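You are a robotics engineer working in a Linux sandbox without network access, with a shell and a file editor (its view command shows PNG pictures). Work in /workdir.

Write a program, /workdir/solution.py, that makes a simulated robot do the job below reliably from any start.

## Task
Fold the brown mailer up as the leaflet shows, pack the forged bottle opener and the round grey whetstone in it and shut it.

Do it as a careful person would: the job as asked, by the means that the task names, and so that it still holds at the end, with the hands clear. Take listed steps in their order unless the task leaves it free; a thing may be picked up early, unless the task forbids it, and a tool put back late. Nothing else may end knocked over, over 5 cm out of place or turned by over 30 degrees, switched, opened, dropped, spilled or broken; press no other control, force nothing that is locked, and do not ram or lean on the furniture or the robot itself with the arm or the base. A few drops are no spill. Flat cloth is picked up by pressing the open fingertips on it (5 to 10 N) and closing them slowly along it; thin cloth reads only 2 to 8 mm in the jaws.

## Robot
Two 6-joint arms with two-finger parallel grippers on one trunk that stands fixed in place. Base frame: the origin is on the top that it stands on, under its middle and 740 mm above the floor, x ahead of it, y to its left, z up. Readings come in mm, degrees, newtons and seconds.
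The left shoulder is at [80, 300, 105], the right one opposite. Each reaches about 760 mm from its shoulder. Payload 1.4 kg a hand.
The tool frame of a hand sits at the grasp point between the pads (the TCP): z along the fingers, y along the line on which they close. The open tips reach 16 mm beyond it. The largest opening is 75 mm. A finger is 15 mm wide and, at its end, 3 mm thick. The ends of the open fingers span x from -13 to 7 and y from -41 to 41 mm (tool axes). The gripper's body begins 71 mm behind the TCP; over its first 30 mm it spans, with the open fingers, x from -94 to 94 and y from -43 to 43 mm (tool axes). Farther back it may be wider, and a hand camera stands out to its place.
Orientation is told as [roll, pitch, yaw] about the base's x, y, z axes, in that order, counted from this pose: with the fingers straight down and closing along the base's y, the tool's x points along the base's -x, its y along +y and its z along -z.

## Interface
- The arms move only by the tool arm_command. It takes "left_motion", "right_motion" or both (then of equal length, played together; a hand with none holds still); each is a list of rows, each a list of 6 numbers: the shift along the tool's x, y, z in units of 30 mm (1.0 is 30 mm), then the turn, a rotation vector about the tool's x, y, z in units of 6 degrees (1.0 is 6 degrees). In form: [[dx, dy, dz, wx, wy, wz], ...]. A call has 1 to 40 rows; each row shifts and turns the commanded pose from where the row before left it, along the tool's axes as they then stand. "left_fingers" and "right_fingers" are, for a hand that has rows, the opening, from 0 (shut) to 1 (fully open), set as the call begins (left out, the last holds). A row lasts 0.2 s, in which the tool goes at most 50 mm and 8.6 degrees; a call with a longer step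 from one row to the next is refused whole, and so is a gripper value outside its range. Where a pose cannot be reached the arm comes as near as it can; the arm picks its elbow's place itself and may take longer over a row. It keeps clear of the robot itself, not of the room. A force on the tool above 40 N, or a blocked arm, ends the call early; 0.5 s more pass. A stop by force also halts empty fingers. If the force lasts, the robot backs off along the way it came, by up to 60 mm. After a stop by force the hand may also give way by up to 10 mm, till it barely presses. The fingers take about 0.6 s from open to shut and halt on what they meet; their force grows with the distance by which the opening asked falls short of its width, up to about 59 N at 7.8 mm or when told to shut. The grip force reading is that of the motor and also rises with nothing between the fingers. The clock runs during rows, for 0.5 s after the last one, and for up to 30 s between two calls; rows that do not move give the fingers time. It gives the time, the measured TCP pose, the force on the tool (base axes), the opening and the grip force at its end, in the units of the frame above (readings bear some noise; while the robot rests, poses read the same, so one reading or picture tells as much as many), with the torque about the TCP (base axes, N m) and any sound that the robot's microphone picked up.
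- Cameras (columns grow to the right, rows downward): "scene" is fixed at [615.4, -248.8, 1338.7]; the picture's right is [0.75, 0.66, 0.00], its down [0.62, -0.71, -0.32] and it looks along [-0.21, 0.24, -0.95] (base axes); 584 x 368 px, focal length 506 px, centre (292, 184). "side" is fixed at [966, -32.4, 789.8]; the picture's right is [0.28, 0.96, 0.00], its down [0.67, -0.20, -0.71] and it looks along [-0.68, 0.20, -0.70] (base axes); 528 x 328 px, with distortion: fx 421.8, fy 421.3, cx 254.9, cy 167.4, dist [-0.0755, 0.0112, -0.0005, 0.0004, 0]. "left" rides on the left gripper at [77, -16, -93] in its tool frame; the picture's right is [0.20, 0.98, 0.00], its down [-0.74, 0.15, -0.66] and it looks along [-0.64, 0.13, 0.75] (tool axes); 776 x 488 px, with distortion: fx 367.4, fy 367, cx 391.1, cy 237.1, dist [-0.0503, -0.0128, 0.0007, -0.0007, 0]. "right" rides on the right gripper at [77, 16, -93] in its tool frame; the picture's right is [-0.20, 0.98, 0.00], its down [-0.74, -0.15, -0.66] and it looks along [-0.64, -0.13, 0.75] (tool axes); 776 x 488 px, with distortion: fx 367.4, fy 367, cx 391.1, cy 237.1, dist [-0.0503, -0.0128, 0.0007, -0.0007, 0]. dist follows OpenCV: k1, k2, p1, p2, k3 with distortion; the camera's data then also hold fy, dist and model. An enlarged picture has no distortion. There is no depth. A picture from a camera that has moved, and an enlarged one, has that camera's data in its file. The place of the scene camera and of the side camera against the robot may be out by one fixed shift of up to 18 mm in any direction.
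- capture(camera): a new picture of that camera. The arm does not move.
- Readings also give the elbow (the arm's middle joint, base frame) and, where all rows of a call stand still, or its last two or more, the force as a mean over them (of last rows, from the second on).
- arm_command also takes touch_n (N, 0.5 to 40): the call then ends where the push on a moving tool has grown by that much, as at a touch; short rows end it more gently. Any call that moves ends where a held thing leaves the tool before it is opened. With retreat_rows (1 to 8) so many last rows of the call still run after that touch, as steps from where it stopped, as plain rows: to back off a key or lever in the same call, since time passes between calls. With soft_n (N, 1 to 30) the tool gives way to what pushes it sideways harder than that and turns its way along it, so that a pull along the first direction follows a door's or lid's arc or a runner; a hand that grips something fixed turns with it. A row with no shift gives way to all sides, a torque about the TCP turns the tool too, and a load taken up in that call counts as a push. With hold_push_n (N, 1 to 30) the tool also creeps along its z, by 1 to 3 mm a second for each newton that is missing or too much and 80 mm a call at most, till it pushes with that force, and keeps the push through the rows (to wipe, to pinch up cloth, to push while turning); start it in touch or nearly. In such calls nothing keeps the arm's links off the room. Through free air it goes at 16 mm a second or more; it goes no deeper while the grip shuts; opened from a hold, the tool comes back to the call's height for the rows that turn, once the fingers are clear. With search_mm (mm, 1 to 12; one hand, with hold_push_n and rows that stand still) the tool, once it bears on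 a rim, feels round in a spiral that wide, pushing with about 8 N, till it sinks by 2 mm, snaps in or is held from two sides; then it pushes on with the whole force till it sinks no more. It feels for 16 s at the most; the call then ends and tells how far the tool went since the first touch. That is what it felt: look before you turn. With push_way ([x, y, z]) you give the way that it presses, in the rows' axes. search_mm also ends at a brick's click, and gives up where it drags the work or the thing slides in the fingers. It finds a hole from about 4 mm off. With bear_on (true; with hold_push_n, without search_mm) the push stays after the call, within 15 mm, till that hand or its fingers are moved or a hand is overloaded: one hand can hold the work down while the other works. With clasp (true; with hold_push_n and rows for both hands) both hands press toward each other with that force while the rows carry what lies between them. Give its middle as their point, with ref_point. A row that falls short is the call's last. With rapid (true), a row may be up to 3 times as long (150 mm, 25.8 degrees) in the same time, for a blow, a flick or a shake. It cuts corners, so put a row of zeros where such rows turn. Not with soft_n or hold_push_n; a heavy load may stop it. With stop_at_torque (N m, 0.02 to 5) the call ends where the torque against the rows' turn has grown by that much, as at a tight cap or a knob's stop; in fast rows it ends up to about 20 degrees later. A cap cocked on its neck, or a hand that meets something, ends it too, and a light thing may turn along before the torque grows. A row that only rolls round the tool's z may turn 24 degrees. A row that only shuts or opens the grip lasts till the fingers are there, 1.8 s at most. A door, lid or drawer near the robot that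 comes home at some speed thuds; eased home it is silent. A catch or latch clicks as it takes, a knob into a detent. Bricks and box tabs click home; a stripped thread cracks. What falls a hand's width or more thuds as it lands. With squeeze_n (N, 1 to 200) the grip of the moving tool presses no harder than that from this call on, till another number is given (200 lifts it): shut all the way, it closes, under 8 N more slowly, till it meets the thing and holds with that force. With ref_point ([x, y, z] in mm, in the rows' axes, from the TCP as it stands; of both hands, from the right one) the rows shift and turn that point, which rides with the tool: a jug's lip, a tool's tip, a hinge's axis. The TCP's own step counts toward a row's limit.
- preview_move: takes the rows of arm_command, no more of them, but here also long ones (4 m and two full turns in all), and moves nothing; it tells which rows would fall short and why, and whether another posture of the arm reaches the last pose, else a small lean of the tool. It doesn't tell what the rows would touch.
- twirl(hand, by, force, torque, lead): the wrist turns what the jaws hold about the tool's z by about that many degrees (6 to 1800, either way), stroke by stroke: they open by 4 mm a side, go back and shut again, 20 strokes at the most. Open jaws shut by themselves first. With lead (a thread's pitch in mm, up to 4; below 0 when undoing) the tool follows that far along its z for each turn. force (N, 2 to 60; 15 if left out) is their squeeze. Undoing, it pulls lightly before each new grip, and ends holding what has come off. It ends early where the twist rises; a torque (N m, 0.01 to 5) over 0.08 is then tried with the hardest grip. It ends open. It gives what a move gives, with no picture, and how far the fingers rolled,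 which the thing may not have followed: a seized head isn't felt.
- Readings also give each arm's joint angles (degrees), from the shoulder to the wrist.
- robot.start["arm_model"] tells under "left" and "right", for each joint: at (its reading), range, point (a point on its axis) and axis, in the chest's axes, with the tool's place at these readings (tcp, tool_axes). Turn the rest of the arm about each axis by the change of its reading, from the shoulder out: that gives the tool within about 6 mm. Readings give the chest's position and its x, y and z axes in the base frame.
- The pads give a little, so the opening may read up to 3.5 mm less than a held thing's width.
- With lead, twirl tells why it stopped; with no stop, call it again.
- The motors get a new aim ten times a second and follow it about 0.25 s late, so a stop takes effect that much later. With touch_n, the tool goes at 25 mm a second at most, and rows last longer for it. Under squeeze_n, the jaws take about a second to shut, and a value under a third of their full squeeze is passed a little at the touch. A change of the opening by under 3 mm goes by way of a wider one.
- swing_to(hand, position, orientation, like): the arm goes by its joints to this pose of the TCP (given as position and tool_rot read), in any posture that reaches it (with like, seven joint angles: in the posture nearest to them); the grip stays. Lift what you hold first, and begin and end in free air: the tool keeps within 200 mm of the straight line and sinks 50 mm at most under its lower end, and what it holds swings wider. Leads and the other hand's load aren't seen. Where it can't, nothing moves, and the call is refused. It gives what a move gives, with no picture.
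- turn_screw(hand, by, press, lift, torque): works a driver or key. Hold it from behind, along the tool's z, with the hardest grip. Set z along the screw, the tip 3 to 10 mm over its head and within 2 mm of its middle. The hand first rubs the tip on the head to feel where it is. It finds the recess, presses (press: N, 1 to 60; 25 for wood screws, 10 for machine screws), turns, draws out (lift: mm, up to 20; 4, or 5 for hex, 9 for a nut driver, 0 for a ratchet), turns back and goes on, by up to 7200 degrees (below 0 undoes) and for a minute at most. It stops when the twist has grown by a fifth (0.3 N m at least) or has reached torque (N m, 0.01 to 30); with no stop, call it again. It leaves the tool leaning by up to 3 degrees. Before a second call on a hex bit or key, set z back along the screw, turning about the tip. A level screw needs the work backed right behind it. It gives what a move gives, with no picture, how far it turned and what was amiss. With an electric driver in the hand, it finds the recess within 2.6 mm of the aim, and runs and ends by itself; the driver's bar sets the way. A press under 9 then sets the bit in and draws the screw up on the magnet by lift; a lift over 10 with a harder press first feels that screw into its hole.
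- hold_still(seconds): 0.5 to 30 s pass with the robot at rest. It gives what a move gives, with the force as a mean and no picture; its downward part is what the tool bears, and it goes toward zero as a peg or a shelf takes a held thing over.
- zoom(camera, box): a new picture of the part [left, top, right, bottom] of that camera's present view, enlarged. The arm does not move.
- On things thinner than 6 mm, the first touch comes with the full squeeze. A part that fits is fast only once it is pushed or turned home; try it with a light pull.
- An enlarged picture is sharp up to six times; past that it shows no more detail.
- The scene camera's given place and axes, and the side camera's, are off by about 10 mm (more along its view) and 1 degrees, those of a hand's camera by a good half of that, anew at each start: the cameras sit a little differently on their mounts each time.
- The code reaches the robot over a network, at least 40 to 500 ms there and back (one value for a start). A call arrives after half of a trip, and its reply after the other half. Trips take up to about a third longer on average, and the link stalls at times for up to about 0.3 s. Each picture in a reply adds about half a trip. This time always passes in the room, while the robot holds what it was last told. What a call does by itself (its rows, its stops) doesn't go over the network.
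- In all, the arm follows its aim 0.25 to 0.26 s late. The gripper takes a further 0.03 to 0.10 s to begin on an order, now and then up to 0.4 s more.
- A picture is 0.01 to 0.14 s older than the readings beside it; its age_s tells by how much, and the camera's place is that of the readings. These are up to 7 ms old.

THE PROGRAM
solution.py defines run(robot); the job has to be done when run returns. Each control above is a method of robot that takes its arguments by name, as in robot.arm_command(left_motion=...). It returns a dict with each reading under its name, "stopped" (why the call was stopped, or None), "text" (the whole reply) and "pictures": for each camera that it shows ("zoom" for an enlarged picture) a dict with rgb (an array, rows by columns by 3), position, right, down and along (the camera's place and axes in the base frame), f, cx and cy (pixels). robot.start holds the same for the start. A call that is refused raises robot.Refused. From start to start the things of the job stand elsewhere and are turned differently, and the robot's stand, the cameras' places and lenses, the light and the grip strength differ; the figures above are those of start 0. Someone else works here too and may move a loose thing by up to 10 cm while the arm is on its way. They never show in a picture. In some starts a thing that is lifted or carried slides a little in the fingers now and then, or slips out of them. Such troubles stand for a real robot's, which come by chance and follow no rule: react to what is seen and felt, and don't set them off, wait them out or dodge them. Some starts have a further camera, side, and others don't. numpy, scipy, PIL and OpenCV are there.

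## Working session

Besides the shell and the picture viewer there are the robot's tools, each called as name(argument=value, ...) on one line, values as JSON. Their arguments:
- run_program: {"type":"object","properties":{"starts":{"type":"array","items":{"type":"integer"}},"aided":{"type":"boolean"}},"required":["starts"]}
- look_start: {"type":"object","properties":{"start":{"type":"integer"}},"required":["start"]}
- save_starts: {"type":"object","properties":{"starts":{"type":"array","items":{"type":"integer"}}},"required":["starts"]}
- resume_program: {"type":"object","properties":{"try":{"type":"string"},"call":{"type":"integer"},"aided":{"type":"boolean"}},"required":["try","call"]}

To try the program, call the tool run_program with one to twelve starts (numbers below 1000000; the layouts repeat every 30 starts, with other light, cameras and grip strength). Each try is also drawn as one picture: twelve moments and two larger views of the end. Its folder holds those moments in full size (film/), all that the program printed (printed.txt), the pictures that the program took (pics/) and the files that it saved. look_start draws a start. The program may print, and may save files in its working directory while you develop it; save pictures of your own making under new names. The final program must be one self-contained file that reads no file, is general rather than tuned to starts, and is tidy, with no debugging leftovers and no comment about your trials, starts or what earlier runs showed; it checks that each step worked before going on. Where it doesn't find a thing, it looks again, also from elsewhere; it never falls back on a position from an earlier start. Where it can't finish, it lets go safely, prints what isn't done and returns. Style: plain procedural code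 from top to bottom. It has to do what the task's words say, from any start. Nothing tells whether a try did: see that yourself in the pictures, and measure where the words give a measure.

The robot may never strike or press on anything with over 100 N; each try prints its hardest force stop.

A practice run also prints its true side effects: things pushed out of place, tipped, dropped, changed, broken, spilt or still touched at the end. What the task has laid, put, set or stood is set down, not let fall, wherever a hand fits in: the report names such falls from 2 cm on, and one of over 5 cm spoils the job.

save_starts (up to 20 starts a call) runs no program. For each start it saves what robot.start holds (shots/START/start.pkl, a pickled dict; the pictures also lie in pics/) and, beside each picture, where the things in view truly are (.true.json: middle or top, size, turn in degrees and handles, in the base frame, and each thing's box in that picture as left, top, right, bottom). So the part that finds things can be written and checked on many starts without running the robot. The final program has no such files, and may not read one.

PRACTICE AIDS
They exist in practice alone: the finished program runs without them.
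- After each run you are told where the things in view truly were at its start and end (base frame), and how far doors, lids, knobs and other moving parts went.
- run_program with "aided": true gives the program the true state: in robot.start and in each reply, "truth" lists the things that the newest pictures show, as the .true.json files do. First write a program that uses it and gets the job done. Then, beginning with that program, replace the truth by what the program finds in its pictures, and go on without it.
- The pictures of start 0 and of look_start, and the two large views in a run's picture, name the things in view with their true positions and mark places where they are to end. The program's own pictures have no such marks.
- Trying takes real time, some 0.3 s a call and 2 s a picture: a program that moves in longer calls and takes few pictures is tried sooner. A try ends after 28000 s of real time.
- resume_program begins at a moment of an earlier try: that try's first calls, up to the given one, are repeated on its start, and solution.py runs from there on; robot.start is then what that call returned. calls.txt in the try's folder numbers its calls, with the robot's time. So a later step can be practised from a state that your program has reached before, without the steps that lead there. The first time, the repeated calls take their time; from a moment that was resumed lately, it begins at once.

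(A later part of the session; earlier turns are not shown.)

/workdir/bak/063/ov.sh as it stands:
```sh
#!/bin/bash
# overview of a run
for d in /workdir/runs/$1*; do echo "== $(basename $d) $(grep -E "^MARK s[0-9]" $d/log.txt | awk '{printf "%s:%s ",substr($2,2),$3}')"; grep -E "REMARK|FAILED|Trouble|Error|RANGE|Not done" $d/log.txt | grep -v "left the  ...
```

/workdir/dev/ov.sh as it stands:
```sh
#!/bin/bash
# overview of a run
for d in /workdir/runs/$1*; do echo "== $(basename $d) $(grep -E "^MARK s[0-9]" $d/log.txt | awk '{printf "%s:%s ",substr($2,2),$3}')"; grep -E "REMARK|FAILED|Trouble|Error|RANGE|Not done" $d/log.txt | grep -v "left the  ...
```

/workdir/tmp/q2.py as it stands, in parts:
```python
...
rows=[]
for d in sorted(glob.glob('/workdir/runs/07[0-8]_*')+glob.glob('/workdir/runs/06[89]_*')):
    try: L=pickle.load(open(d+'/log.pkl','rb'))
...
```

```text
truly, at the end (base frame, mm): brown mailer middle [274.0, 4.0, 2.0], turned -83.0 degrees; forged bottle opener middle [533.0, 424.0, 9.0], turned 14.0 degrees; brown mailer inside top [278.0, 5.0, 3.0], turned -83.0 degrees; round grey whetstone middle [631.0, 230.0, 9.0], turned 73.0 degrees; brown mailer left lid wing middle [350.0, 122.0, 106.0], turned to 0.4 degrees (shut 90.0, open 0.0); brown mailer right lid wing middle [376.0, -93.0, 106.0], turned to 0.3 degrees (shut 90.0, open 0.0); brown mailer tuck flap middle [388.0, 18.0, 178.0], turned to 0.4 degrees (shut 90.0, open 0.0); brown mailer right inner wall middle [298.0, -188.0, 2.0], turned to -0.0 degrees (shut 90.0, open 0.0); brown mailer lid middle [363.0, 15.0, 105.0], turned to 0.1 degrees (shut 90.0, open 0.0); brown mailer right back ear middle [328.0, -94.0, 35.0], turned to 68.5 degrees (shut 90.0, open 0.0); brown mailer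 left back ear middle [303.0, 109.0, 35.0], turned to 76.2 degrees (shut 90.0, open 0.0); brown mailer right wall top middle [294.0, -156.0, 2.0], turned to 0.3 degrees (shut 90.0, open 0.0); leaflet middle [307.0, 572.0, 133.0], turned 29.0 degrees; brown mailer left inner wall middle [251.0, 196.0, 2.0], turned to -0.0 degrees (shut 90.0, open 0.0); brown mailer right outer wall middle [290.0, -123.0, 2.0], turned to 0.0 degrees (shut 90.0, open 0.0); brown mailer left wall top middle [255.0, 164.0, 2.0], turned to 0.3 degrees (shut 90.0, open 0.0)
truly, parts that move: brown mailer right back ear turns from 90 (shut) to 0 (open) degrees: 0 at the start, -0.5 to 122.7 on the way, 68.5 at the end; brown mailer right wall top turns from 90 (shut) to 0 (open) degrees: 0 at the start, 0 to 0.5 on the way, 0.3 at the end; brown mailer right inner wall turns from 90 (shut) to 0 (open) degrees: 0 at the start, 0 to 0 on the way, -0 at the end; brown mailer right outer wall turns from 90 (shut) to 0 (open) degrees: -0 at the start, -2.1 to 0.6 on the way, 0 at the end; brown mailer right lid wing turns from 90 (shut) to 0 (open) degrees: 0 at the start, 0 to 0.4 on the way, 0.3 at the end; brown mailer right front ear turns from 90 (shut) to 0 (open) degrees: -0 at the start, -0 to 3.5 on the way, 3.5 at the end; brown mailer back wall turns from 90 (shut) to 0 (open) degrees: -0 at the start, -0.1 to 137.5 on the way, 70.6 at the end; brown mailer lid turns from 90 (shut) to 0 (open) degrees: -0 at the start, -0.2 to 1.3 on the way, 0.1 at the end

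start 97: the program ran to its end; ended at 951 s after 504 calls; force stops 1, the hardest at 40 N; side effects: none; picture: runs/081_start97/film.png
truly, at the start (base frame, mm): brown mailer middle [328.0, 0.0, 2.0], turned 33.0 degrees; forged bottle opener middle [111.0, -176.0, 9.0], turned -59.0 degrees; brown mailer inside top [326.0, 3.0, 3.0], turned 33.0 degrees; round grey whetstone middle [532.0, 331.0, 9.0], turned -74.0 degrees; leaflet middle [280.0, 506.0, 133.0], turned 28.0 degrees; brown mailer left front ear middle [273.0, -132.0, 2.0], turned to -0.0 degrees (shut 90.0, open 0.0); brown mailer front wall middle [372.0, -69.0, 2.0], turned to -0.0 degrees (shut 90.0, open 0.0); brown mailer left outer wall middle [220.0, -70.0, 2.0], turned to -0.0 degrees (shut 90.0, open 0.0); brown mailer left wall top middle [193.0, -88.0, 2.0], turned to 0.0 degrees (shut 90.0, open 0.0); brown mailer left inner wall middle [166.0, -105.0, 2.0], turned to 0.0 degrees (shut 90.0, open 0.0); brown mailer right front ear middle [471.0, -4.0, 2.0], turned to -0.0 degrees (shut 90.0, open 0.0); brown mailer left back ear middle [185.0, 3.0, 2.0], turned to 0.0 degrees (shut 90.0, open 0.0); brown mailer right outer wall middle [435.0, 69.0, 2.0], turned to -0.0 degrees (shut 90.0, open 0.0); brown mailer back wall middle [283.0, 69.0, 2.0], turned to -0.0 degrees (shut 90.0, open 0.0); brown mailer right wall top middle [463.0, 87.0, 2.0], turned to 0.0 degrees (shut 90.0, open 0.0); brown mailer right inner wall middle [490.0, 105.0, 2.0], turned to 0.0 degrees (shut 90.0, open 0.0)
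truly, at the end (base frame, mm): brown mailer middle [252.0, 3.0, 2.0], turned -92.0 degrees; forged bottle opener middle [238.0, -21.0, 12.0], turned -79.0 degrees; brown mailer inside top [256.0, 3.0, 3.0], turned -92.0 degrees; round grey whetstone middle [264.0, 38.0, 12.0], turned -71.0 degrees; brown mailer left wall top middle [256.0, 98.0, 60.0], turned to 93.2 degrees (shut 90.0, open 0.0); brown mailer right wall top middle [247.0, -92.0, 60.0], turned to 92.7 degrees (shut 90.0, open 0.0); brown mailer left outer wall middle [256.0, 101.0, 31.0], turned to 89.5 degrees (shut 90.0, open 0.0); brown mailer right outer wall middle [247.0, -95.0, 31.0], turned to 89.5 degrees (shut 90.0, open 0.0); brown mailer left front ear middle [226.0, 99.0, 30.0], turned to 89.4 degrees (shut 90.0, open 0.0); brown mailer left lid wing middle [255.0, 90.0, 39.0], turned to 89.8 degrees (shut 90.0, open 0.0); brown mailer left inner wall middle [255.0, 94.0, 31.0], turned to 86.1 degrees (shut 90.0, open 0.0); brown mailer right inner wall middle [248.0, -88.0, 31.0], turned to 86.6 degrees (shut 90.0, open 0.0); brown mailer right lid wing middle [248.0, -82.0, 39.0], turned to 94.0 degrees (shut 90.0, open 0.0); brown mailer left back ear middle [284.0, 97.0, 29.0], turned to 89.5 degrees (shut 90.0, open 0.0); brown mailer right back ear middle [276.0, -93.0, 29.0], turned to 89.5 degrees (shut 90.0, open 0.0); brown mailer right front ear middle [217.0, -91.0, 30.0], turned to 89.4 degrees (shut 90.0, open 0.0)
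truly, parts that move: brown mailer left front ear turns from 90 (shut) to 0 (open) degrees: -0 at the start, -5.5 to 147 on the way, 89.4 at the end; brown mailer front wall turns from 90 (shut) to 0 (open) degrees: -0 at the start, -4.7 to 137.5 on the way, 88.9 at the end; brown mailer left outer wall turns from 90 (shut) to 0 (open) degrees: -0 at the start, -0.3 to 90.4 on the way, 89.5 at the end; brown mailer left wall top turns from 90 (shut) to 0 (open) degrees: 0 at the start, 0 to 99.1 on the way, 93.2 at the end; brown mailer left inner wall turns from 90 (shut) to 0 (open) degrees: 0 at the start, 0 to 119 on the way, 86.1 at the end; brown mailer right front ear turns from 90 (shut) to 0 (open) degrees: -0 at the start, -5.5 to 142.6 on the way, 89.4 at the end; brown mailer left back ear turns from 90 (shut) to 0 (open) degrees: 0 at the start, -0.1 to 140.4 on the way, 89.5 at the end; brown mailer right outer wall turns from 90 (shut) to 0 (open) degrees: -0 at the start, -2.6 to 90.5 on the way, 89.5 at the end

start 180: the program ran to its end; ended at 923 s after 482 calls; force stops 0; side effects: none; picture: runs/081_start180/film.png
truly, at the start (base frame, mm): brown mailer middle [356.0, 37.0, 2.0], turned 20.0 degrees; forged bottle opener middle [63.0, -116.0, 9.0], turned -3.0 degrees; brown mailer inside top [355.0, 40.0, 3.0], turned 20.0 degrees; round grey whetstone middle [494.0, 295.0, 9.0], turned 43.0 degrees; brown mailer right lid wing middle [402.0, 227.0, 2.0], turned to 0.0 degrees (shut 90.0, open 0.0); brown mailer tuck flap middle [274.0, 261.0, 2.0], turned to -0.0 degrees (shut 90.0, open 0.0); brown mailer lid middle [300.0, 189.0, 2.0], turned to -0.0 degrees (shut 90.0, open 0.0); brown mailer right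 back ear middle [439.0, 153.0, 2.0], turned to 0.0 degrees (shut 90.0, open 0.0); brown mailer back wall middle [328.0, 114.0, 2.0], turned to -0.0 degrees (shut 90.0, open 0.0); leaflet middle [288.0, 508.0, 133.0], turned 28.0 degrees; brown mailer right outer wall middle [476.0, 81.0, 2.0], turned to -0.0 degrees (shut 90.0, open 0.0); brown mailer right wall top middle [507.0, 92.0, 2.0], turned to 0.0 degrees (shut 90.0, open 0.0); brown mailer right inner wall middle [538.0, 103.0, 2.0], turned to 0.0 degrees (shut 90.0, open 0.0); brown mailer left lid wing middle [198.0, 152.0, 2.0], turned to 0.0 degrees (shut 90.0, open 0.0); brown mailer left front ear middle [274.0, -80.0, 2.0], turned to -0.0 degrees (shut 90.0, open 0.0); brown mailer front wall middle [385.0, -40.0, 2.0], turned to -0.0 degrees (shut 90.0, open 0.0)
truly, at the end (base frame, mm): brown mailer middle [243.0, -3.0, 2.0], turned -94.0 degrees; forged bottle opener middle [229.0, -27.0, 12.0], turned -79.0 degrees; brown mailer inside top [247.0, -3.0, 3.0], turned -94.0 degrees; round grey whetstone middle [257.0, 28.0, 12.0], turned 41.0 degrees; brown mailer left wall top middle [249.0, 92.0, 60.0], turned to 93.1 degrees (shut 90.0, open 0.0); brown mailer left lid wing middle [245.0, 83.0, 73.0], turned to 92.8 degrees (shut 90.0, open 0.0); brown mailer right wall top middle [236.0, -98.0, 60.0], turned to 91.1 degrees (shut 90.0, open 0.0); brown mailer right lid wing middle [234.0, -89.0, 73.0], turned to 92.0 degrees (shut 90.0, open 0.0); brown mailer left outer wall middle [249.0, 95.0, 31.0], turned to 89.6 degrees (shut 90.0, open 0.0); brown mailer left front ear middle [220.0, 94.0, 29.0], turned to 89.5 degrees (shut 90.0, open 0.0); brown mailer left inner wall middle [249.0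, 88.0, 31.0], turned to 86.2 degrees (shut 90.0, open 0.0); brown mailer right outer wall middle [236.0, -101.0, 31.0], turned to 89.5 degrees (shut 90.0, open 0.0); brown mailer left back ear middle [278.0, 90.0, 29.0], turned to 89.5 degrees (shut 90.0, open 0.0); brown mailer right inner wall middle [237.0, -94.0, 31.0], turned to 88.2 degrees (shut 90.0, open 0.0); brown mailer right front ear middle [207.0, -96.0, 29.0], turned to 89.5 degrees (shut 90.0, open 0.0); brown mailer right back ear middle [265.0, -100.0, 29.0], turned to 89.5 degrees (shut 90.0, open 0.0)
truly, parts that move: brown mailer right lid wing turns from 90 (shut) to 0 (open) degrees: 0 at the start, -1.7 to 155.3 on the way, 92 at the end; brown mailer tuck flap turns from 90 (shut) to 0 (open) degrees: -0 at the start, -6.9 to 112.7 on the way, 45.3 at the end; brown mailer lid turns from 90 (shut) to 0 (open) degrees: -0 at the start, -4 to 86.4 on the way, 86.4 at the end; brown mailer right back ear turns from 90 (shut) to 0 (open) degrees: 0 at the start, -0.7 to 135.7 on the way, 89.5 at the end; brown mailer back wall turns from 90 (shut) to 0 (open) degrees: -0 at the start, -0.1 to 137.8 on the way, 91.3 at the end; brown mailer right outer wall turns from 90 (shut) to 0 (open) degrees: -0 at the start, -2.4 to 90.4 on the way, 89.5 at the end; brown mailer right wall top turns from 90 (shut) to 0 (open) degrees: 0 at the start, 0 to 92.7 on the way, 91.1 at the end; brown mailer right inner wall turns from 90 (shut) to 0 (open) degrees: 0 at the start, 0 to 114.9 on the way, 88.2 at the end

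start 230: the program ran to its end; ended at 979 s after 519 calls; force stops 0; side effects: none; picture: runs/081_start230/film.png
truly, at the start (base frame, mm): brown mailer middle [213.0, 68.0, 2.0], turned 165.0 degrees; forged bottle opener middle [20.0, -147.0, 9.0], turned 89.0 degrees; brown mailer inside top [212.0, 64.0, 3.0], turned 165.0 degrees; round grey whetstone middle [482.0, 346.0, 9.0], turned -72.0 degrees; brown mailer left front ear middle [347.0, 116.0, 2.0], turned to -0.0 degrees (shut 90.0, open 0.0); brown mailer left lid wing middle [276.0, -117.0, 2.0], turned to 0.0 degrees (shut 90.0, open 0.0); brown mailer front wall middle [233.0, 147.0, 2.0], turned to -0.0 degrees (shut 90.0, open 0.0); brown mailer left outer wall middle [336.0, 35.0, 2.0], turned to -0.0 degrees (shut 90.0, open 0.0); brown mailer left wall top middle [368.0, 27.0, 2.0], turned to 0.0 degrees (shut 90.0, open 0.0); leaflet middle [238.0, 552.0, 133.0], turned 47.0 degrees; brown mailer left back ear middle [306.0, -40.0, 2.0], turned to 0.0 degrees (shut 90.0, open 0.0); brown mailer left inner wall middle [399.0, 19.0, 2.0], turned to 0.0 degrees (shut 90.0, open 0.0); brown mailer tuck flap middle [152.0, -164.0, 2.0], turned to -0.0 degrees (shut 90.0, open 0.0); brown mailer right front ear middle [119.0, 175.0, 2.0], turned to -0.0 degrees (shut 90.0, open 0.0); brown mailer lid middle [172.0, -90.0, 2.0], turned to -0.0 degrees (shut 90.0, open 0.0); brown mailer back wall middle [192.0, -12.0, 2.0], turned to -0.0 degrees (shut 90.0, open 0.0)
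truly, at the end (base frame, mm): brown mailer middle [245.0, -2.0, 2.0], turned -91.0 degrees; forged bottle opener middle [230.0, -6.0, 12.0], turned 76.0 degrees; brown mailer inside top [249.0, -2.0, 3.0], turned -91.0 degrees; round grey whetstone middle [259.0, -43.0, 12.0], turned -75.0 degrees; brown mailer left wall top middle [247.0, 93.0, 60.0], turned to 93.0 degrees (shut 90.0, open 0.0); brown mailer right wall top middle [244.0, -97.0, 60.0], turned to 92.6 degrees (shut 90.0, open 0.0); brown mailer left outer wall middle [247.0, 97.0, 31.0], turned to 89.5 degrees (shut 90.0, open 0.0); brown mailer left front ear middle [216.0, 94.0, 31.0], turned to 89.4 degrees (shut 90.0, open 0.0); brown mailer right outer wall middle [243.0, -100.0, 31.0], turned to 89.5 degrees (shut 90.0, open 0.0); brown mailer left inner wall middle [247.0, 90.0, 31.0], turned to 86.3 degrees (shut 90.0, open 0.0); brown mailer left lid wing middle [248.0, 85.0, 37.0], turned to 89.6 degrees (shut 90.0, open 0.0); brown mailer left back ear middle [276.0, 93.0, 29.0], turned to 89.5 degrees (shut 90.0, open 0.0); brown mailer right inner wall middle [244.0, -93.0, 31.0], turned to 86.7 degrees (shut 90.0, open 0.0); brown mailer right lid wing middle [245.0, -89.0, 37.0], turned to 89.0 degrees (shut 90.0, open 0.0); brown mailer right front ear middle [212.0, -96.0, 31.0], turned to 89.4 degrees (shut 90.0, open 0.0); brown mailer right back ear middle [272.0, -97.0, 29.0], turned to 89.5 degrees (shut 90.0, open 0.0)
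truly, parts that move: brown mailer left front ear turns from 90 (shut) to 0 (open) degrees: -0 at the start, -0.8 to 146 on the way, 89.4 at the end; brown mailer left lid wing turns from 90 (shut) to 0 (open) degrees: 0 at the start, -2.3 to 151.3 on the way, 89.6 at the end; brown mailer front wall turns from 90 (shut) to 0 (open) degrees: -0 at the start, -0.9 to 134.6 on the way, 86.6 at the end; brown mailer left outer wall turns from 90 (shut) to 0 (open) degrees: -0 at the start, -0 to 90.6 on the way, 89.5 at the end; brown mailer left wall top turns from 90 (shut) to 0 (open) degrees: 0 at the start, 0 to 96.7 on the way, 93 at the end; brown mailer left back ear turns from 90 (shut) to 0 (open) degrees: 0 at the start, 0 to 131.4 on the way, 89.5 at the end; brown mailer left inner wall turns from 90 (shut) to 0 (open) degrees: 0 at the start, 0 to 119.7 on the way, 86.3 at the end; brown mailer tuck flap turns from 90 (shut) to 0 (open) degrees: -0 at the start, -6.9 to 111.7 on the way, 88.1 at the end

start 231: the program ran to its end; ended at 1111 s after 498 calls; force stops 0; side effects: none; picture: runs/081_start231/film.png
truly, at the start (base frame, mm): brown mailer middle [210.0, -157.0, 2.0], turned 102.0 degrees; forged bottle opener middle [47.0, -572.0, 9.0], turned -84.0 degrees; brown mailer inside top [206.0, -158.0, 3.0], turned 102.0 degrees; round grey whetstone middle [169.0, 132.0, 9.0], turned -23.0 degrees; brown mailer left front ear middle [313.0, -256.0, 2.0], turned to -0.0 degrees (shut 90.0, open 0.0); brown mailer left wall top middle [242.0, -314.0, 2.0], turned to 0.0 degrees (shut 90.0, open 0.0); brown mailer left inner wall middle [249.0, -346.0, 2.0], turned to 0.0 degrees (shut 90.0, open 0.0); brown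 mailer left outer wall middle [236.0, -282.0, 2.0], turned to -0.0 degrees (shut 90.0, open 0.0); brown mailer front wall middle [290.0, -140.0, 2.0], turned to -0.0 degrees (shut 90.0, open 0.0); brown mailer left back ear middle [155.0, -289.0, 2.0], turned to 0.0 degrees (shut 90.0, open 0.0); brown mailer back wall middle [129.0, -174.0, 2.0], turned to -0.0 degrees (shut 90.0, open 0.0); brown mailer right front ear middle [265.0, -25.0, 2.0], turned to -0.0 degrees (shut 90.0, open 0.0); brown mailer left lid wing middle [72.0, -296.0, 2.0], turned to 0.0 degrees (shut 90.0, open 0.0); brown mailer right outer wall middle [184.0, -32.0, 2.0], turned to -0.0 degrees (shut 90.0, open 0.0); brown mailer right inner wall middle [170.0, 32.0, 2.0], turned to 0.0 degrees (shut 90.0, open 0.0); brown mailer lid middle [51.0, -190.0, 2.0], turned to -0.0 degrees (shut 90.0, open 0.0)
truly, at the end (base frame, mm): brown mailer middle [242.0, -6.0, 2.0], turned -91.0 degrees; forged bottle opener middle [232.0, 18.0, 12.0], turned 73.0 degrees; brown mailer inside top [246.0, -7.0, 3.0], turned -91.0 degrees; round grey whetstone middle [251.0, -49.0, 12.0], turned 169.0 degrees; brown mailer left wall top middle [244.0, 89.0, 60.0], turned to 93.1 degrees (shut 90.0, open 0.0); brown mailer right wall top middle [241.0, -102.0, 60.0], turned to 92.7 degrees (shut 90.0, open 0.0); brown mailer left outer wall middle [244.0, 92.0, 31.0], turned to 89.5 degrees (shut 90.0, open 0.0); brown mailer left lid wing middle [244.0, 81.0, 39.0], turned to 89.5 degrees (shut 90.0, open 0.0); brown mailer left inner wall middle [244.0, 85.0, 31.0], turned to 86.2 degrees (shut 90.0, open 0.0); brown mailer left front ear middle [214.0, 89.0, 30.0], turned to 89.4 degrees (shut 90.0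, open 0.0); brown mailer left back ear middle [273.0, 88.0, 29.0], turned to 89.5 degrees (shut 90.0, open 0.0); brown mailer right outer wall middle [240.0, -105.0, 31.0], turned to 89.5 degrees (shut 90.0, open 0.0); brown mailer right lid wing middle [240.0, -94.0, 39.0], turned to 89.7 degrees (shut 90.0, open 0.0); brown mailer right inner wall middle [241.0, -98.0, 31.0], turned to 86.6 degrees (shut 90.0, open 0.0); brown mailer right front ear middle [211.0, -101.0, 30.0], turned to 89.4 degrees (shut 90.0, open 0.0); brown mailer right back ear middle [269.0, -102.0, 29.0], turned to 89.5 degrees (shut 90.0, open 0.0)
truly, parts that move: brown mailer left front ear turns from 90 (shut) to 0 (open) degrees: -0 at the start, -5.6 to 145.6 on the way, 89.4 at the end; brown mailer left wall top turns from 90 (shut) to 0 (open) degrees: 0 at the start, 0 to 99.2 on the way, 93.1 at the end; brown mailer left inner wall turns from 90 (shut) to 0 (open) degrees: 0 at the start, 0 to 116.1 on the way, 86.2 at the end; brown mailer left outer wall turns from 90 (shut) to 0 (open) degrees: -0 at the start, -0 to 90.4 on the way, 89.5 at the end; brown mailer front wall turns from 90 (shut) to 0 (open) degrees: -0 at the start, -0 to 137.5 on the way, 89.1 at the end; brown mailer left back ear turns from 90 (shut) to 0 (open) degrees: 0 at the start, 0 to 142.9 on the way, 89.5 at the end; brown mailer back wall turns from 90 (shut) to 0 (open) degrees: -0 at the start, -0.1 to 137.9 on the way, 91.3 at the end; brown mailer right front ear turns from 90 (shut) to 0 (open) degrees: -0 at the start, -5.6 to 141.8 on the way, 89.4 at the end

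start 232: the program ran to its end; ended at 944 s after 485 calls; force stops 0; side effects: none; picture: runs/081_start232/film.png
truly, at the start (base frame, mm): brown mailer middle [405.0, 160.0, 2.0], turned 46.0 degrees; forged bottle opener middle [181.0, -115.0, 9.0], turned -111.0 degrees; brown mailer inside top [402.0, 163.0, 3.0], turned 46.0 degrees; round grey whetstone middle [496.0, 382.0, 9.0], turned 129.0 degrees; brown mailer right back ear middle [430.0, 301.0, 2.0], turned to 0.0 degrees (shut 90.0, open 0.0); brown mailer right lid wing middle [364.0, 351.0, 2.0], turned to 0.0 degrees (shut 90.0, open 0.0); brown mailer back wall middle [346.0, 217.0, 2.0], turned to -0.0 degrees (shut 90.0, open 0.0); brown mailer right outer wall middle [494.0, 251.0, 2.0], turned to -0.0 degrees (shut 90.0, open 0.0); brown mailer lid middle [289.0, 274.0, 2.0], turned to -0.0 degrees (shut 90.0, open 0.0); brown mailer right wall top middle [517.0, 275.0, 2.0], turned to 0.0 degrees (shut 90.0, open 0.0); brown mailer right inner wall middle [540.0, 298.0, 2.0], turned to 0.0 degrees (shut 90.0, open 0.0); brown mailer tuck flap middle [234.0, 327.0, 2.0], turned to -0.0 degrees (shut 90.0, open 0.0); brown mailer right front ear middle [545.0, 188.0, 2.0], turned to -0.0 degrees (shut 90.0, open 0.0); brown mailer front wall middle [463.0, 103.0, 2.0], turned to -0.0 degrees (shut 90.0, open 0.0); brown mailer left lid wing middle [212.0, 196.0, 2.0], turned to 0.0 degrees (shut 90.0, open 0.0); brown mailer left back ear middle [265.0, 132.0, 2.0], turned to 0.0 degrees (shut 90.0, open 0.0)
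truly, at the end (base frame, mm): brown mailer middle [261.0, 55.0, 2.0], turned -91.0 degrees; forged bottle opener middle [566.0, 472.0, 9.0], turned 18.0 degrees; brown mailer inside top [265.0, 55.0, 3.0], turned -91.0 degrees; round grey whetstone middle [496.0, 382.0, 9.0], turned 129.0 degrees; brown mailer left lid wing middle [333.0, 163.0, 110.0], turned to 0.4 degrees (shut 90.0, open 0.0); brown mailer tuck flap middle [346.0, 54.0, 185.0], turned to 0.2 degrees (shut 90.0, open 0.0); brown mailer lid middle [332.0, 54.0, 110.0], turned to -1.2 degrees (shut 90.0, open 0.0); brown mailer left back ear middle [297.0, 153.0, 33.0], turned to 81.4 degrees (shut 90.0, open 0.0); brown mailer right lid wing middle [331.0, -55.0, 110.0], turned to -0.6 degrees (shut 90.0, open 0.0); brown mailer left inner wall middle [263.0, 248.0, 9.0], turned to 0.5 degrees (shut 90.0, open 0.0); brown mailer left wall top middle [263.0, 216.0, 6.0], turned to 0.7 degrees (shut 90.0, open 0.0); leaflet middle [284.0, 556.0, 133.0], turned 30.0 degrees; brown mailer left front ear middle [224.0, 159.0, 33.0], turned to 67.9 degrees (shut 90.0, open 0.0); brown mailer left outer wall middle [262.0, 183.0, 4.0], turned to 3.9 degrees (shut 90.0, open 0.0); brown mailer right wall top middle [259.0, -80.0, 51.0], turned to 39.7 degrees (shut 90.0, open 0.0); brown mailer back wall middle [318.0, 54.0, 31.0], turned to 80.7 degrees (shut 90.0, open 0.0)
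truly, parts that move: brown mailer right back ear turns from 90 (shut) to 0 (open) degrees: 0 at the start, -1.2 to 145.3 on the way, 81.9 at the end; brown mailer right lid wing turns from 90 (shut) to 0 (open) degrees: 0 at the start, -0.6 to 0.4 on the way, -0.6 at the end; brown mailer back wall turns from 90 (shut) to 0 (open) degrees: -0 at the start, -0 to 138.2 on the way, 80.7 at the end; brown mailer right outer wall turns from 90 (shut) to 0 (open) degrees: -0 at the start, -2.6 to 90.5 on the way, 51.7 at the end; brown mailer lid turns from 90 (shut) to 0 (open) degrees: -0 at the start, -3.7 to 2.8 on the way, -1.2 at the end; brown mailer right wall top turns from 90 (shut) to 0 (open) degrees: 0 at the start, 0 to 70.5 on the way, 39.7 at the end; brown mailer right inner wall turns from 90 (shut) to 0 (open) degrees: 0 at the start, 0 to 123.5 on the way, 64.7 at the end; brown mailer tuck flap turns from 90 (shut) to 0 (open) degrees: -0 at the start, -0 to 0.4 on the way, 0.2 at the end

start 233: the program ran to its end; ended at 1083 s after 520 calls; force stops 0; side effects: none; picture: runs/081_start233/film.png
truly, at the start (base frame, mm): brown mailer middle [358.0, 116.0, 2.0], turned 22.0 degrees; forged bottle opener middle [153.0, -24.0, 9.0], turned 120.0 degrees; brown mailer inside top [357.0, 120.0, 3.0], turned 22.0 degrees; round grey whetstone middle [680.0, 334.0, 9.0], turned 178.0 degrees; leaflet middle [369.0, 616.0, 133.0], turned 48.0 degrees; brown mailer left front ear middle [278.0, -2.0, 2.0], turned to -0.0 degrees (shut 90.0, open 0.0); brown mailer tuck flap middle [270.0, 339.0, 2.0], turned to -0.0 degrees (shut 90.0, open 0.0); brown mailer front wall middle [388.0, 40.0, 2.0], turned to -0.0 degrees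 (shut 90.0, open 0.0); brown mailer right front ear middle [498.0, 85.0, 2.0], turned to -0.0 degrees (shut 90.0, open 0.0); brown mailer left outer wall middle [239.0, 69.0, 2.0], turned to -0.0 degrees (shut 90.0, open 0.0); brown mailer left wall top middle [209.0, 57.0, 2.0], turned to 0.0 degrees (shut 90.0, open 0.0); brown mailer lid middle [299.0, 267.0, 2.0], turned to -0.0 degrees (shut 90.0, open 0.0); brown mailer left inner wall middle [179.0, 45.0, 2.0], turned to 0.0 degrees (shut 90.0, open 0.0); brown mailer left lid wing middle [198.0, 228.0, 2.0], turned to 0.0 degrees (shut 90.0, open 0.0); brown mailer right lid wing middle [400.0, 308.0, 2.0], turned to 0.0 degrees (shut 90.0, open 0.0)
truly, at the end (base frame, mm): brown mailer middle [244.0, -3.0, 2.0], turned -93.0 degrees; forged bottle opener middle [232.0, 5.0, 12.0], turned 73.0 degrees; brown mailer inside top [248.0, -3.0, 3.0], turned -93.0 degrees; round grey whetstone middle [256.0, -38.0, 12.0], turned 173.0 degrees; brown mailer left wall top middle [249.0, 92.0, 60.0], turned to 93.2 degrees (shut 90.0, open 0.0); brown mailer right wall top middle [240.0, -98.0, 60.0], turned to 92.4 degrees (shut 90.0, open 0.0); brown mailer left outer wall middle [249.0, 95.0, 31.0], turned to 89.5 degrees (shut 90.0, open 0.0); brown mailer right outer wall middle [240.0, -102.0, 31.0], turned to 89.5 degrees (shut 90.0, open 0.0); brown mailer left front ear middle [219.0, 93.0, 30.0], turned to 89.4 degrees (shut 90.0, open 0.0); brown mailer left inner wall middle [249.0, 88.0, 31.0], turned to 86.1 degrees (shut 90.0, open 0.0); brown mailer left lid wing middle [250.0, 83.0, 37.0], turned to 92.8 degrees (shut 90.0, open 0.0); brown mailer right inner wall middle [240.0, -94.0, 31.0],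 turned to 86.9 degrees (shut 90.0, open 0.0); brown mailer right front ear middle [209.0, -97.0, 30.0], turned to 89.4 degrees (shut 90.0, open 0.0); brown mailer right lid wing middle [241.0, -88.0, 37.0], turned to 94.7 degrees (shut 90.0, open 0.0); brown mailer left back ear middle [278.0, 90.0, 29.0], turned to 89.5 degrees (shut 90.0, open 0.0); brown mailer right back ear middle [269.0, -100.0, 29.0], turned to 89.5 degrees (shut 90.0, open 0.0)
truly, parts that move: brown mailer left front ear turns from 90 (shut) to 0 (open) degrees: -0 at the start, -0 to 149.5 on the way, 89.4 at the end; brown mailer tuck flap turns from 90 (shut) to 0 (open) degrees: -0 at the start, -10.9 to 117.5 on the way, 88.2 at the end; brown mailer front wall turns from 90 (shut) to 0 (open) degrees: -0 at the start, -1.6 to 131.1 on the way, 88 at the end; brown mailer right front ear turns from 90 (shut) to 0 (open) degrees: -0 at the start, -0 to 144.3 on the way, 89.4 at the end; brown mailer left outer wall turns from 90 (shut) to 0 (open) degrees: -0 at the start, -0.2 to 90.5 on the way, 89.5 at the end; brown mailer left wall top turns from 90 (shut) to 0 (open) degrees: 0 at the start, -0.1 to 99 on the way, 93.2 at the end; brown mailer lid turns from 90 (shut) to 0 (open) degrees: -0 at the start, -3.8 to 91.4 on the way, 91.4 at the end; brown mailer left inner wall turns from 90 (shut) to 0 (open) degrees: 0 at the start, 0 to 116.2 on the way, 86.1 at the end
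```

```bash
cd /workdir; dev/ov.sh 081 330 | grep -v "^==" | cut -c1-330; sed -i "s/glob.glob('\/workdir\/runs\/07\[0-8\]_\*')+glob.glob('\/workdir\/runs\/06\[89\]_\*')/glob.glob('\/workdir\/runs\/'+sys.argv[1]+'*')/" tmp/q6.py; python3 tmp/q6.py 081 | cut -c1-120
```

```text
 255 click, click; 299 click, click;

 REMARK 188 ["right: row 1 (row 1: the arm can't take that pose from this posture; short by 0.0 mm and 3.0 d;!front panel stands at only 47 degrees.;!front wall is not between the fingers.; 304 l meets the robot's body 12.0; 306 l meets the robot's body 13.0;!a move was stopped: out of reach.; 313 l meets the robot's body 5.0; 3

 l224F; 238 click, click; 282 click, click;

 132 rSTOP; 256 click, click; 300 click, click;

 79 l meets the robot's body 10.0; l90F; 266 click, click; 309 click, click;

 l274F; 288 click, click; 332 click, click;!wing panel stands at only 26 degrees.; rRANGE; lRANGE;

 263 click, click; 308 click, click; 376 lSTOP;

 61 l meets the robot's body 5.0; 247 click, click; 291 click, click;!wing panel stands at only 27 degrees.; rRANGE; lRANGE;

 256 click, click; 299 click, click;

!bottle opener slipped out of the fingers.;!side wall's tabs did not click.;!side wall is not between the fingers.;!fingers slid off the ears.;!side wall is not between the fingers.;Not done: lock the right side wall;

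!bottle opener slipped out of the fingers.; 275 click, click; 319 click, click;

 131 rSTOP; 253 click, click; 294 click, click;

081:130 pre 101 rest 58 max 95@59 entry 88@64 z 73 w 92/95 | 39:86 30:95 35:88 | 88 86
081:230 pre 112 rest 65 max 102@61 entry 102@66 z 37 w 89/90 | 22:85 44:87 35:95 30:101 35:102 | 91 90
081:180 pre 113 rest 66 max 104@58 entry 93@68 z 73 w 92/93 | 44:86 39:90 32:104 31:98 32:93 | 89 89
081:200 pre 115 rest 67 max 108@58 entry 104@63 z 37 w 92/91 | 22:89 22:86 44:91 38:96 30:108 | 88 89
081:217 pre 113 rest 66 max 109@61 entry 104@66 z 39 w 92/94 | 44:88 36:97 31:106 31:109 35:104 | 86 86
/081:97 pre 114 rest 66 max 110@64 entry 100@78 z 39 w 94/90 | 44:90 38:95 30:106 31:107 31:110 | 86 86
081:220 pre 115 rest 67 max 114@57 entry 105@64 z 39 w 93/92 | 22:87 44:94 38:99 30:113 31:114 | 89 86
081:231 pre 116 rest 68 max 117@52 entry 106@74 z 39 w 90/90 | 52:86 44:97 38:104 30:117 35:112 | 86 86
081:233 pre 114 rest 66 max 118@58 entry 114@64 z 37 w 95/93 | 22:85 22:85 22:85 42:94 40:98 | 88 87
081:182 pre 117 rest 68 max 119@56 entry 115@65 z 37 w 94/92 | 22:86 22:86 22:86 22:86 43:91 | 91 89
```

```bash
cd /workdir; for r in 081_start180 081_start130; do echo == $r; sed -n '/^MARK s17/,$p' runs/$r/log.txt | sed -E 's/chg \[[^]]*\]//; s/dq \[[^]]*\]//; s/\| box \[([^]]*)\] [0-9.]+ [0-9]+/[\1]/; s/~?(inner|top|outer|be|fe|wing)[+-]=[-0-9]+ ?//g; s/ +/ /g' | cut -c1-130 | head -34; done
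```

```text
== 081_start180
MARK s17 444
 look left 446 good 446 0.58 box [242.7 -3.9 -90.9] back=92(1) lid=2(1) tuck=67(1)
 look right 447 good 380 0.83 box [242.5 -1.8 -90.7] back=92(1) lid=4(1) tuck=67(1)
over #447 t852 R [ 97 19 205] w22 off [ 0 1 -2] [246 -3 -94] tuck=66 lid=7 ~back=91 ~front=91 
half #454 t864 R [ -2 -23 122] w22 off [-2 3 3] [246 -3 -94] tuck=73 lid=50 back=91 front=91 
backed #456 t868 L [ 6 64 44] w0 off [1 5 2] [246 -3 -94] tuck=72 lid=51 back=91 front=91 
wide #458 t871 R [ 1 -30 110] w72 off [1 6 0] [246 -3 -94] tuck=66 lid=51 back=91 front=91 
pinch #459 t872 R [ 1 -29 106] w60 off [1 1 1] [243 -3 -94] tuck=71 lid=52 back=91 front=91 
pinch #460 t873 R [ 1 -28 104] w58 off [ 1 -2 0] [243 -3 -94] tuck=80 lid=52 back=91 front=91 
pinch #461 t874 R [ 1 -27 102] w44 off [ 1 -5 0] [243 -3 -94] tuck=86 lid=56 back=91 front=91 
pinch #462 t876 R [ 1 -26 101] w39 off [ 1 -7 0] [243 -3 -94] tuck=90 lid=58 back=91 front=91 
pinch #463 t877 R [ 1 -24 100] w32 off [ 1 -8 -1] [243 -3 -94] tuck=104 lid=58 back=91 front=91 
lid 58 #464 t878 R [ 0 -27 96] w31 off [ 0 -6 3] [243 -3 -94] tuck=98 lid=62 back=91 front=91 
lid 65 #465 t879 R [ 0 -30 88] w32 off [ 0 -5 2] [243 -3 -94] tuck=93 lid=68 back=91 front=91 
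lid 71 #466 t880 R [ 0 -34 75] w32 off [ 0 -6 -5] [243 -3 -94] tuck=79 lid=78 back=91 front=91 
lid 76 #467 t881 R [ 1 -35 70] w32 off [ 1 -4 -6] [243 -3 -94] tuck=67 lid=84 back=91 front=91 
opened #468 t882 R [ 1 -34 69] w36 off [ 1 -1 -5] [243 -3 -94] tuck=65 lid=84 back=91 front=91 
opened #469 t883 R [ 2 -36 69] w44 off [ 2 1 -5] [243 -3 -94] tuck=64 lid=84 back=91 front=91 
opened #470 t884 R [ 2 -41 68] w52 off [ 2 1 -5] [243 -3 -94] tuck=63 lid=85 back=91 front=91 
opened #471 t886 R [ 2 -45 68] w61 off [ 2 1 -3] [243 -3 -94] tuck=61 lid=85 back=91 front=91 
opened #472 t887 R [ 4 -50 66] w70 off [ 4 1 -3] [242 -3 -94] tuck=61 lid=85 back=91 front=91 
lid 85 4 #474 t891 R [ 4 -50 62] w70 off [4 2 2] [242 -3 -94] tuck=61 lid=85 back=91 front=91 
lid 90 4 #475 t892 R [ 4 -49 60] w70 off [4 3 6] [242 -3 -94] tuck=53 lid=86 back=91 front=91 
lid 90 8 #476 t893 R [ 5 -48 59] w70 off [5 3 5] [242 -3 -94] tuck=50 lid=86 back=91 front=91 
 look left 481 good 414 0.60 box [246.5 -6.2 -91.6] lid=89(1) tuck=86(1) back=92(1)
 look right 482 good 474 0.71 box [243.3 -3.3 -91.9] lid=89(1) tuck=87(1) back=92(0)
free #482 t920 R [192 0 97] w0 off [ 1 -1 1] [243 -3 -94] ~tuck=45 ~lid=86 ~back=91 ~front=91 
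DONE shut the lid #482 t920 [243 -3 -94] ~tuck=45 ~lid=86 ~back=91 ~front=91 
 opener [229 -27 -79] z12 t0 tstone [257 28 41] z12 t0 {'bottle opener': array([246.2, -27.2, 10. ]), 'whetstone': array([273.1, 2
MARK s18 482
== 081_start130
MARK s17 469
 look left 471 good 600 0.68 box [241.3 0.4 -90.7] back=92(1) lid=4(1) tuck=61(1)
 look right 472 good 430 0.85 box [240.9 1. -90.7] back=91(1) lid=8(1) tuck=59(1)
over #472 t940 R [ 91 16 204] w22 off [ 0 0 -3] [242 6 -91] ~front=87 tuck=58 ~back=90 lid=9
half #479 t953 R [ -2 -34 124] w22 off [-2 -7 4] [242 6 -91] front=87 tuck=58 back=90 lid=55
backed #481 t958 L [ 7 66 44] w0 off [2 7 2] [242 6 -91] front=87 tuck=58 back=90 lid=56
wide #483 t960 R [ 1 -37 112] w72 off [ 1 -2 2] [242 6 -91] front=87 tuck=58 back=90 lid=55
pinch #484 t962 R [ 1 -31 105] w60 off [ 1 -1 0] [241 5 -91] front=87 tuck=67 back=91 lid=54
pinch #485 t963 R [ 2 -29 103] w54 off [ 2 -3 -1] [241 5 -91] front=87 tuck=74 back=91 lid=55
pinch #486 t964 R [ 3 -26 101] w44 off [ 3 -4 0] [241 6 -91] front=87 tuck=84 back=91 lid=56
pinch #487 t965 R [ 2 -27 101] w39 off [ 2 -8 -1] [241 6 -91] front=87 tuck=86 back=91 lid=58
pinch #488 t966 R [ 3 -26 100] w30 off [ 3 -11 -1] [241 6 -91] front=87 tuck=95 back=91 lid=59
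lid 58 #489 t968 R [ 2 -29 91] w35 off [ 2 -8 -2] [241 6 -91] front=87 tuck=88 back=91 lid=64
lid 65 #490 t969 R [ 2 -33 86] w32 off [ 2 -8 0] [241 5 -91] front=87 tuck=82 back=91 lid=70
lid 71 #491 t971 R [ 2 -37 73] w32 off [ 2 -8 -7] [241 5 -91] front=87 tuck=66 back=91 lid=80
lid 76 #492 t972 R [ 3 -36 70] w32 off [ 3 -6 -5] [241 5 -91] front=87 tuck=57 back=91 lid=82
opened #493 t973 R [ 3 -37 69] w37 off [ 3 -3 -5] [241 5 -91] front=87 tuck=54 back=91 lid=83
opened #494 t974 R [ 2 -38 69] w44 off [ 2 -1 -5] [241 5 -91] front=87 tuck=52 back=91 lid=83
opened #495 t975 R [ 1 -43 68] w52 off [ 1 -1 -4] [241 5 -91] front=87 tuck=50 back=91 lid=84
opened #496 t976 R [ 1 -46 68] w61 off [ 1 1 -3] [240 5 -91] front=87 tuck=48 back=91 lid=84
opened #497 t978 R [ 3 -50 67] w70 off [ 3 1 -2] [239 5 -91] front=87 tuck=48 back=91 lid=83
lid 85 4 #499 t982 R [ 3 -50 62] w70 off [3 2 2] [239 5 -91] front=87 tuck=48 back=91 lid=84
lid 90 4 #500 t983 R [ 3 -50 60] w70 off [3 2 5] [239 5 -91] front=87 tuck=42 back=91 lid=85
lid 90 8 #501 t985 R [ 3 -49 58] w70 off [3 2 4] [239 5 -91] front=87 tuck=36 back=91 lid=86
 look left 506 good 478 0.68 box [244.4 -3.8 -90.6] lid=88(1) tuck=87(1) back=92(0)
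 look right 507 good 506 0.72 box [239.8 -0.6 -91.1] lid=86(1) tuck=90(1) back=95(0)
free #507 t1012 R [192 -1 93] w0 off [ 2 -1 -2] [240 5 -91] ~front=87 ~tuck=33 ~back=91 ~lid=86
DONE shut the lid #507 t1012 [240 5 -91] ~front=87 ~tuck=33 ~back=91 ~lid=86
 opener [224 -18 -80] z12 t0 tstone [251 36 11] z12 t0 {'bottle opener': array([238.7, -23.3, 5. ]), 'whetstone': array([268.5, 33
MARK s18 507
```

```bash
cd /workdir; F='s/chg \[[^]]*\]//; s/dq \[[^]]*\]//; s/\| box \[([^]]*)\] [0-9.]+ [0-9]+/[\1]/; s/ +/ /g'; sed -n '/^MARK s5 /,$p' runs/081_start133/log.txt | grep -v "opener" | sed -E "$F" | cut -c1-175 | head -70
```

```text
MARK s5 154
 look left 157 good 499 0.77 box [229.2 1.4 -90.5] 
 look right 160 good 322 0.46 box [230.2 0.4 -90. ] front=22(1)
met #161 t285 R [ 18 -82 14] w40 off [ 1 2 -1] [236 4 -90] front=22
drawn #162 t287 R [ 18 -72 35] w40 off [ 1 0 -1] [236 4 -90] front=42
drawn #163 t289 R [ 22 -42 55] w40 off [-3 -5 2] [237 4 -89] front=77
gripped #169 t297 R [ 23 -58 35] w3 off [-2 0 2] [237 4 -89] front=78
gripped #170 t299 R [ 23 -58 35] w3 off [-2 0 2] [237 4 -89] front=78
nearer #172 t302 R [ 22 -40 36] w3 off [-3 11 3] [211 7 -90] front=88
 look left 174 good 467 0.65 box [200.8 6.9 -92.1] 
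cranked #176 t312 R [ 25 85 128] w4 off [ 0 -14 -2] L [-54 82 2] w0 off [-4 0 0] [264 7 -89] back=92 front=32 outer-=2
left #177 t316 R [ 26 87 128] w4 off [ 1 -12 -2] [266 6 -90] back=92 front=32 outer-=1
over #178 t317 R [ 26 112 123] w4 off [ 1 -10 3] [279 6 -90] back=103 front=28
over #179 t318 R [ 25 135 112] w4 off [ 0 -8 8] [290 5 -90] back=115 front=22
over #180 t319 R [ 25 157 90] w3 off [ 0 -2 2] [298 5 -91] back=135 front=6
over #181 t321 R [ 25 163 84] w4 off [ 0 -3 7] [300 5 -91] outer+=-2 back=137 front=5
flat #183 t352 R [ 19 -49 41] w3 off [-6 1 8] [208 14 -91] back=70 front=89
 look left 186 good 413 0.64 box [250.3 5.6 -89.8] back=71(1) lid=-0(3)
 REMARK 188 ["right hand out of reach, approached as far as the arm can: row 1 (row 1: the arm can't take that pose from this posture; short by 0.0 mm and 3.0 degrees)"]
free #189 t364 [258 10 -88] back=70 front=44
 look right 190 good 706 0.62 box [255.1 6.4 -88.8] front=44(1) back=71(0)
free #190 t364 [258 10 -88] back=70 front=44
over #192 t371 R [ 32 -29 10] w40 off [ 16 -30 -26] [262 8 -86] back=70 front=82
 look right 195 good 374 0.48 box [256.1 8.1 -88.7] front=47(1)
Trouble: the front panel stands at only 47 degrees.
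RETRY #195 t386 [264 8 -85] back=70 front=44
 again scene [256.1 8.1 -85.7] 0.8596285
 look left 207 good 897 0.78 box [264.7 7.3 -85.3] front=44(1) back=71(1)
 look right 208 good 818 0.72 box [264.7 7.8 -85.5] front=44(0) back=71(1)
 look left 211 good 486 0.73 box [264. 7. -85.4] 
 look right 214 good 421 0.54 box [261.6 5.4 -86.1] front=44(0)
met #215 t428 R [ 30 -70 20] w40 off [ 12 2 -14] [265 7 -85] back=70 front=44
drawn #216 t429 R [ 25 -64 28] w40 off [ 9 9 -7] [265 7 -85] back=70 front=49
drawn #217 t431 R [ 32 -40 43] w40 off [ 7 -4 -10] [266 7 -85] back=70 front=76
gripped #223 t440 R [ 30 -57 25] w2 off [ 5 1 -9] [266 7 -85] back=70 front=79
gripped #224 t441 R [ 30 -57 24] w2 off [ 5 1 -9] [266 7 -85] back=70 front=79
 look left 228 good 407 0.67 box [258.6 0. -89.8] back=71(0) lid=-1(3)
free #231 t456 [262 1 -88] back=71 front=44
 look right 232 good 691 0.61 box [260.5 -0.8 -89.4] front=45(1) back=71(0)
free #232 t456 [262 1 -88] back=71 front=44
over #234 t463 R [ 34 -26 8] w40 off [ 18 -27 -27] [268 -1 -85] back=71 front=81
 look right 237 good 249 0.36 box [261.1 0.8 -89.3] front=76(2)
front #237 t478 R [ 19 -58 74] w41 off [ 11 -1 -12] [270 -1 -84] back=71 front=44
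DONE raise the front and back walls #239 t485 [270 -1 -84] ~back=71 ~front=44
MARK s6 239
 look left 241 good 358 0.66 box [265.9 2.3 -84.4] 
 look right 244 good 453 0.58 box [265.6 -3.9 -83.4] front=76(1) front ear+=-0(1)
swept #245 t503 R [ 81 -45 15] w0 off [ 9 -11 -14] [270 -1 -84] fe+=3 back=71 front=44
 look right 247 good 510 0.65 box [265.9 -3.1 -83.6] front=76(5) front ear+=89(5)
ear #247 t506 R [165 -39 41] w0 off [ 10 -2 -12] [270 -1 -84] fe+=3 back=71 front=44
 look right 249 good 580 0.82 box [265. -2.9 -83.6] back=72(1) back ear+=1(1)
swept #250 t517 R [82 35 18] w0 off [ 10 -1 -12] [270 -2 -84] be+=123 fe+=3 back=71 front=43
 look right 252 good 472 0.84 box [264.6 -3.5 -83.6] back=70(1) back ear+=66(0)
ear #252 t520 R [165 34 40] w0 off [ 11 -3 -12] [270 -2 -84] be+=69 fe+=3 back=70 front=43
DONE turn the right ears in #254 t527 [270 -2 -84] be+=69 fe+=3 ~back=70 ~front=43
MARK s7 254
 look right 256 good 185 0.54 box [263. -3.9 -83.9] 
 look left 259 good 507 0.59 box [264.7 1.6 -85.4] front=76(1) front ear-=-1(1)
swept #260 t544 L [-74 -37 25] w0 off [-3 -3 -4] [273 6 -84] be+=68 fe+=3 back=70 front=38 fe-=134
 look left 262 good 617 0.73 box [264.9 1.3 -85.3] front=75(2) front ear-=98(2)
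ear #262 t547 L [-158 -39 51] w0 off [-3 1 -1] [273 6 -84] be+=68 fe+=4 back=70 front=38 fe-=75
 look left 264 good 553 0.80 box [264.4 1.8 -85.8] back=71(1) back ear-=0(0)
swept #265 t558 L [-73 39 31] w0 off [-2 3 1] [274 7 -84] be+=68 fe+=4 back=71 front=38 be-=136 fe-=75
 look left 267 good 459 0.84 box [264.2 2. -85.7] back=71(1) back ear-=76(1)
ear #267 t561 L [-157 38 52] w0 off [-2 0 -1] [274 7 -84] be+=68 fe+=4 back=71 front=38 be-=76 fe-=75
DONE turn the left ears in #269 t568 [273 5 -84] be+=68 fe+=4 ~back=71 ~front=38 be-=76 fe-=75
MARK s8 269
 look left 271 good 525 0.60 box [263.8 1.3 -85.3] front=79(1)
holding #273 t575 L [-41 -59 30] w0 off [-3 -1 -3] [273 5 -84] be+=68 fe+=4 back=71 front=36 be-=76 fe-=75
Trouble: the front wall is not between the fingers.
```

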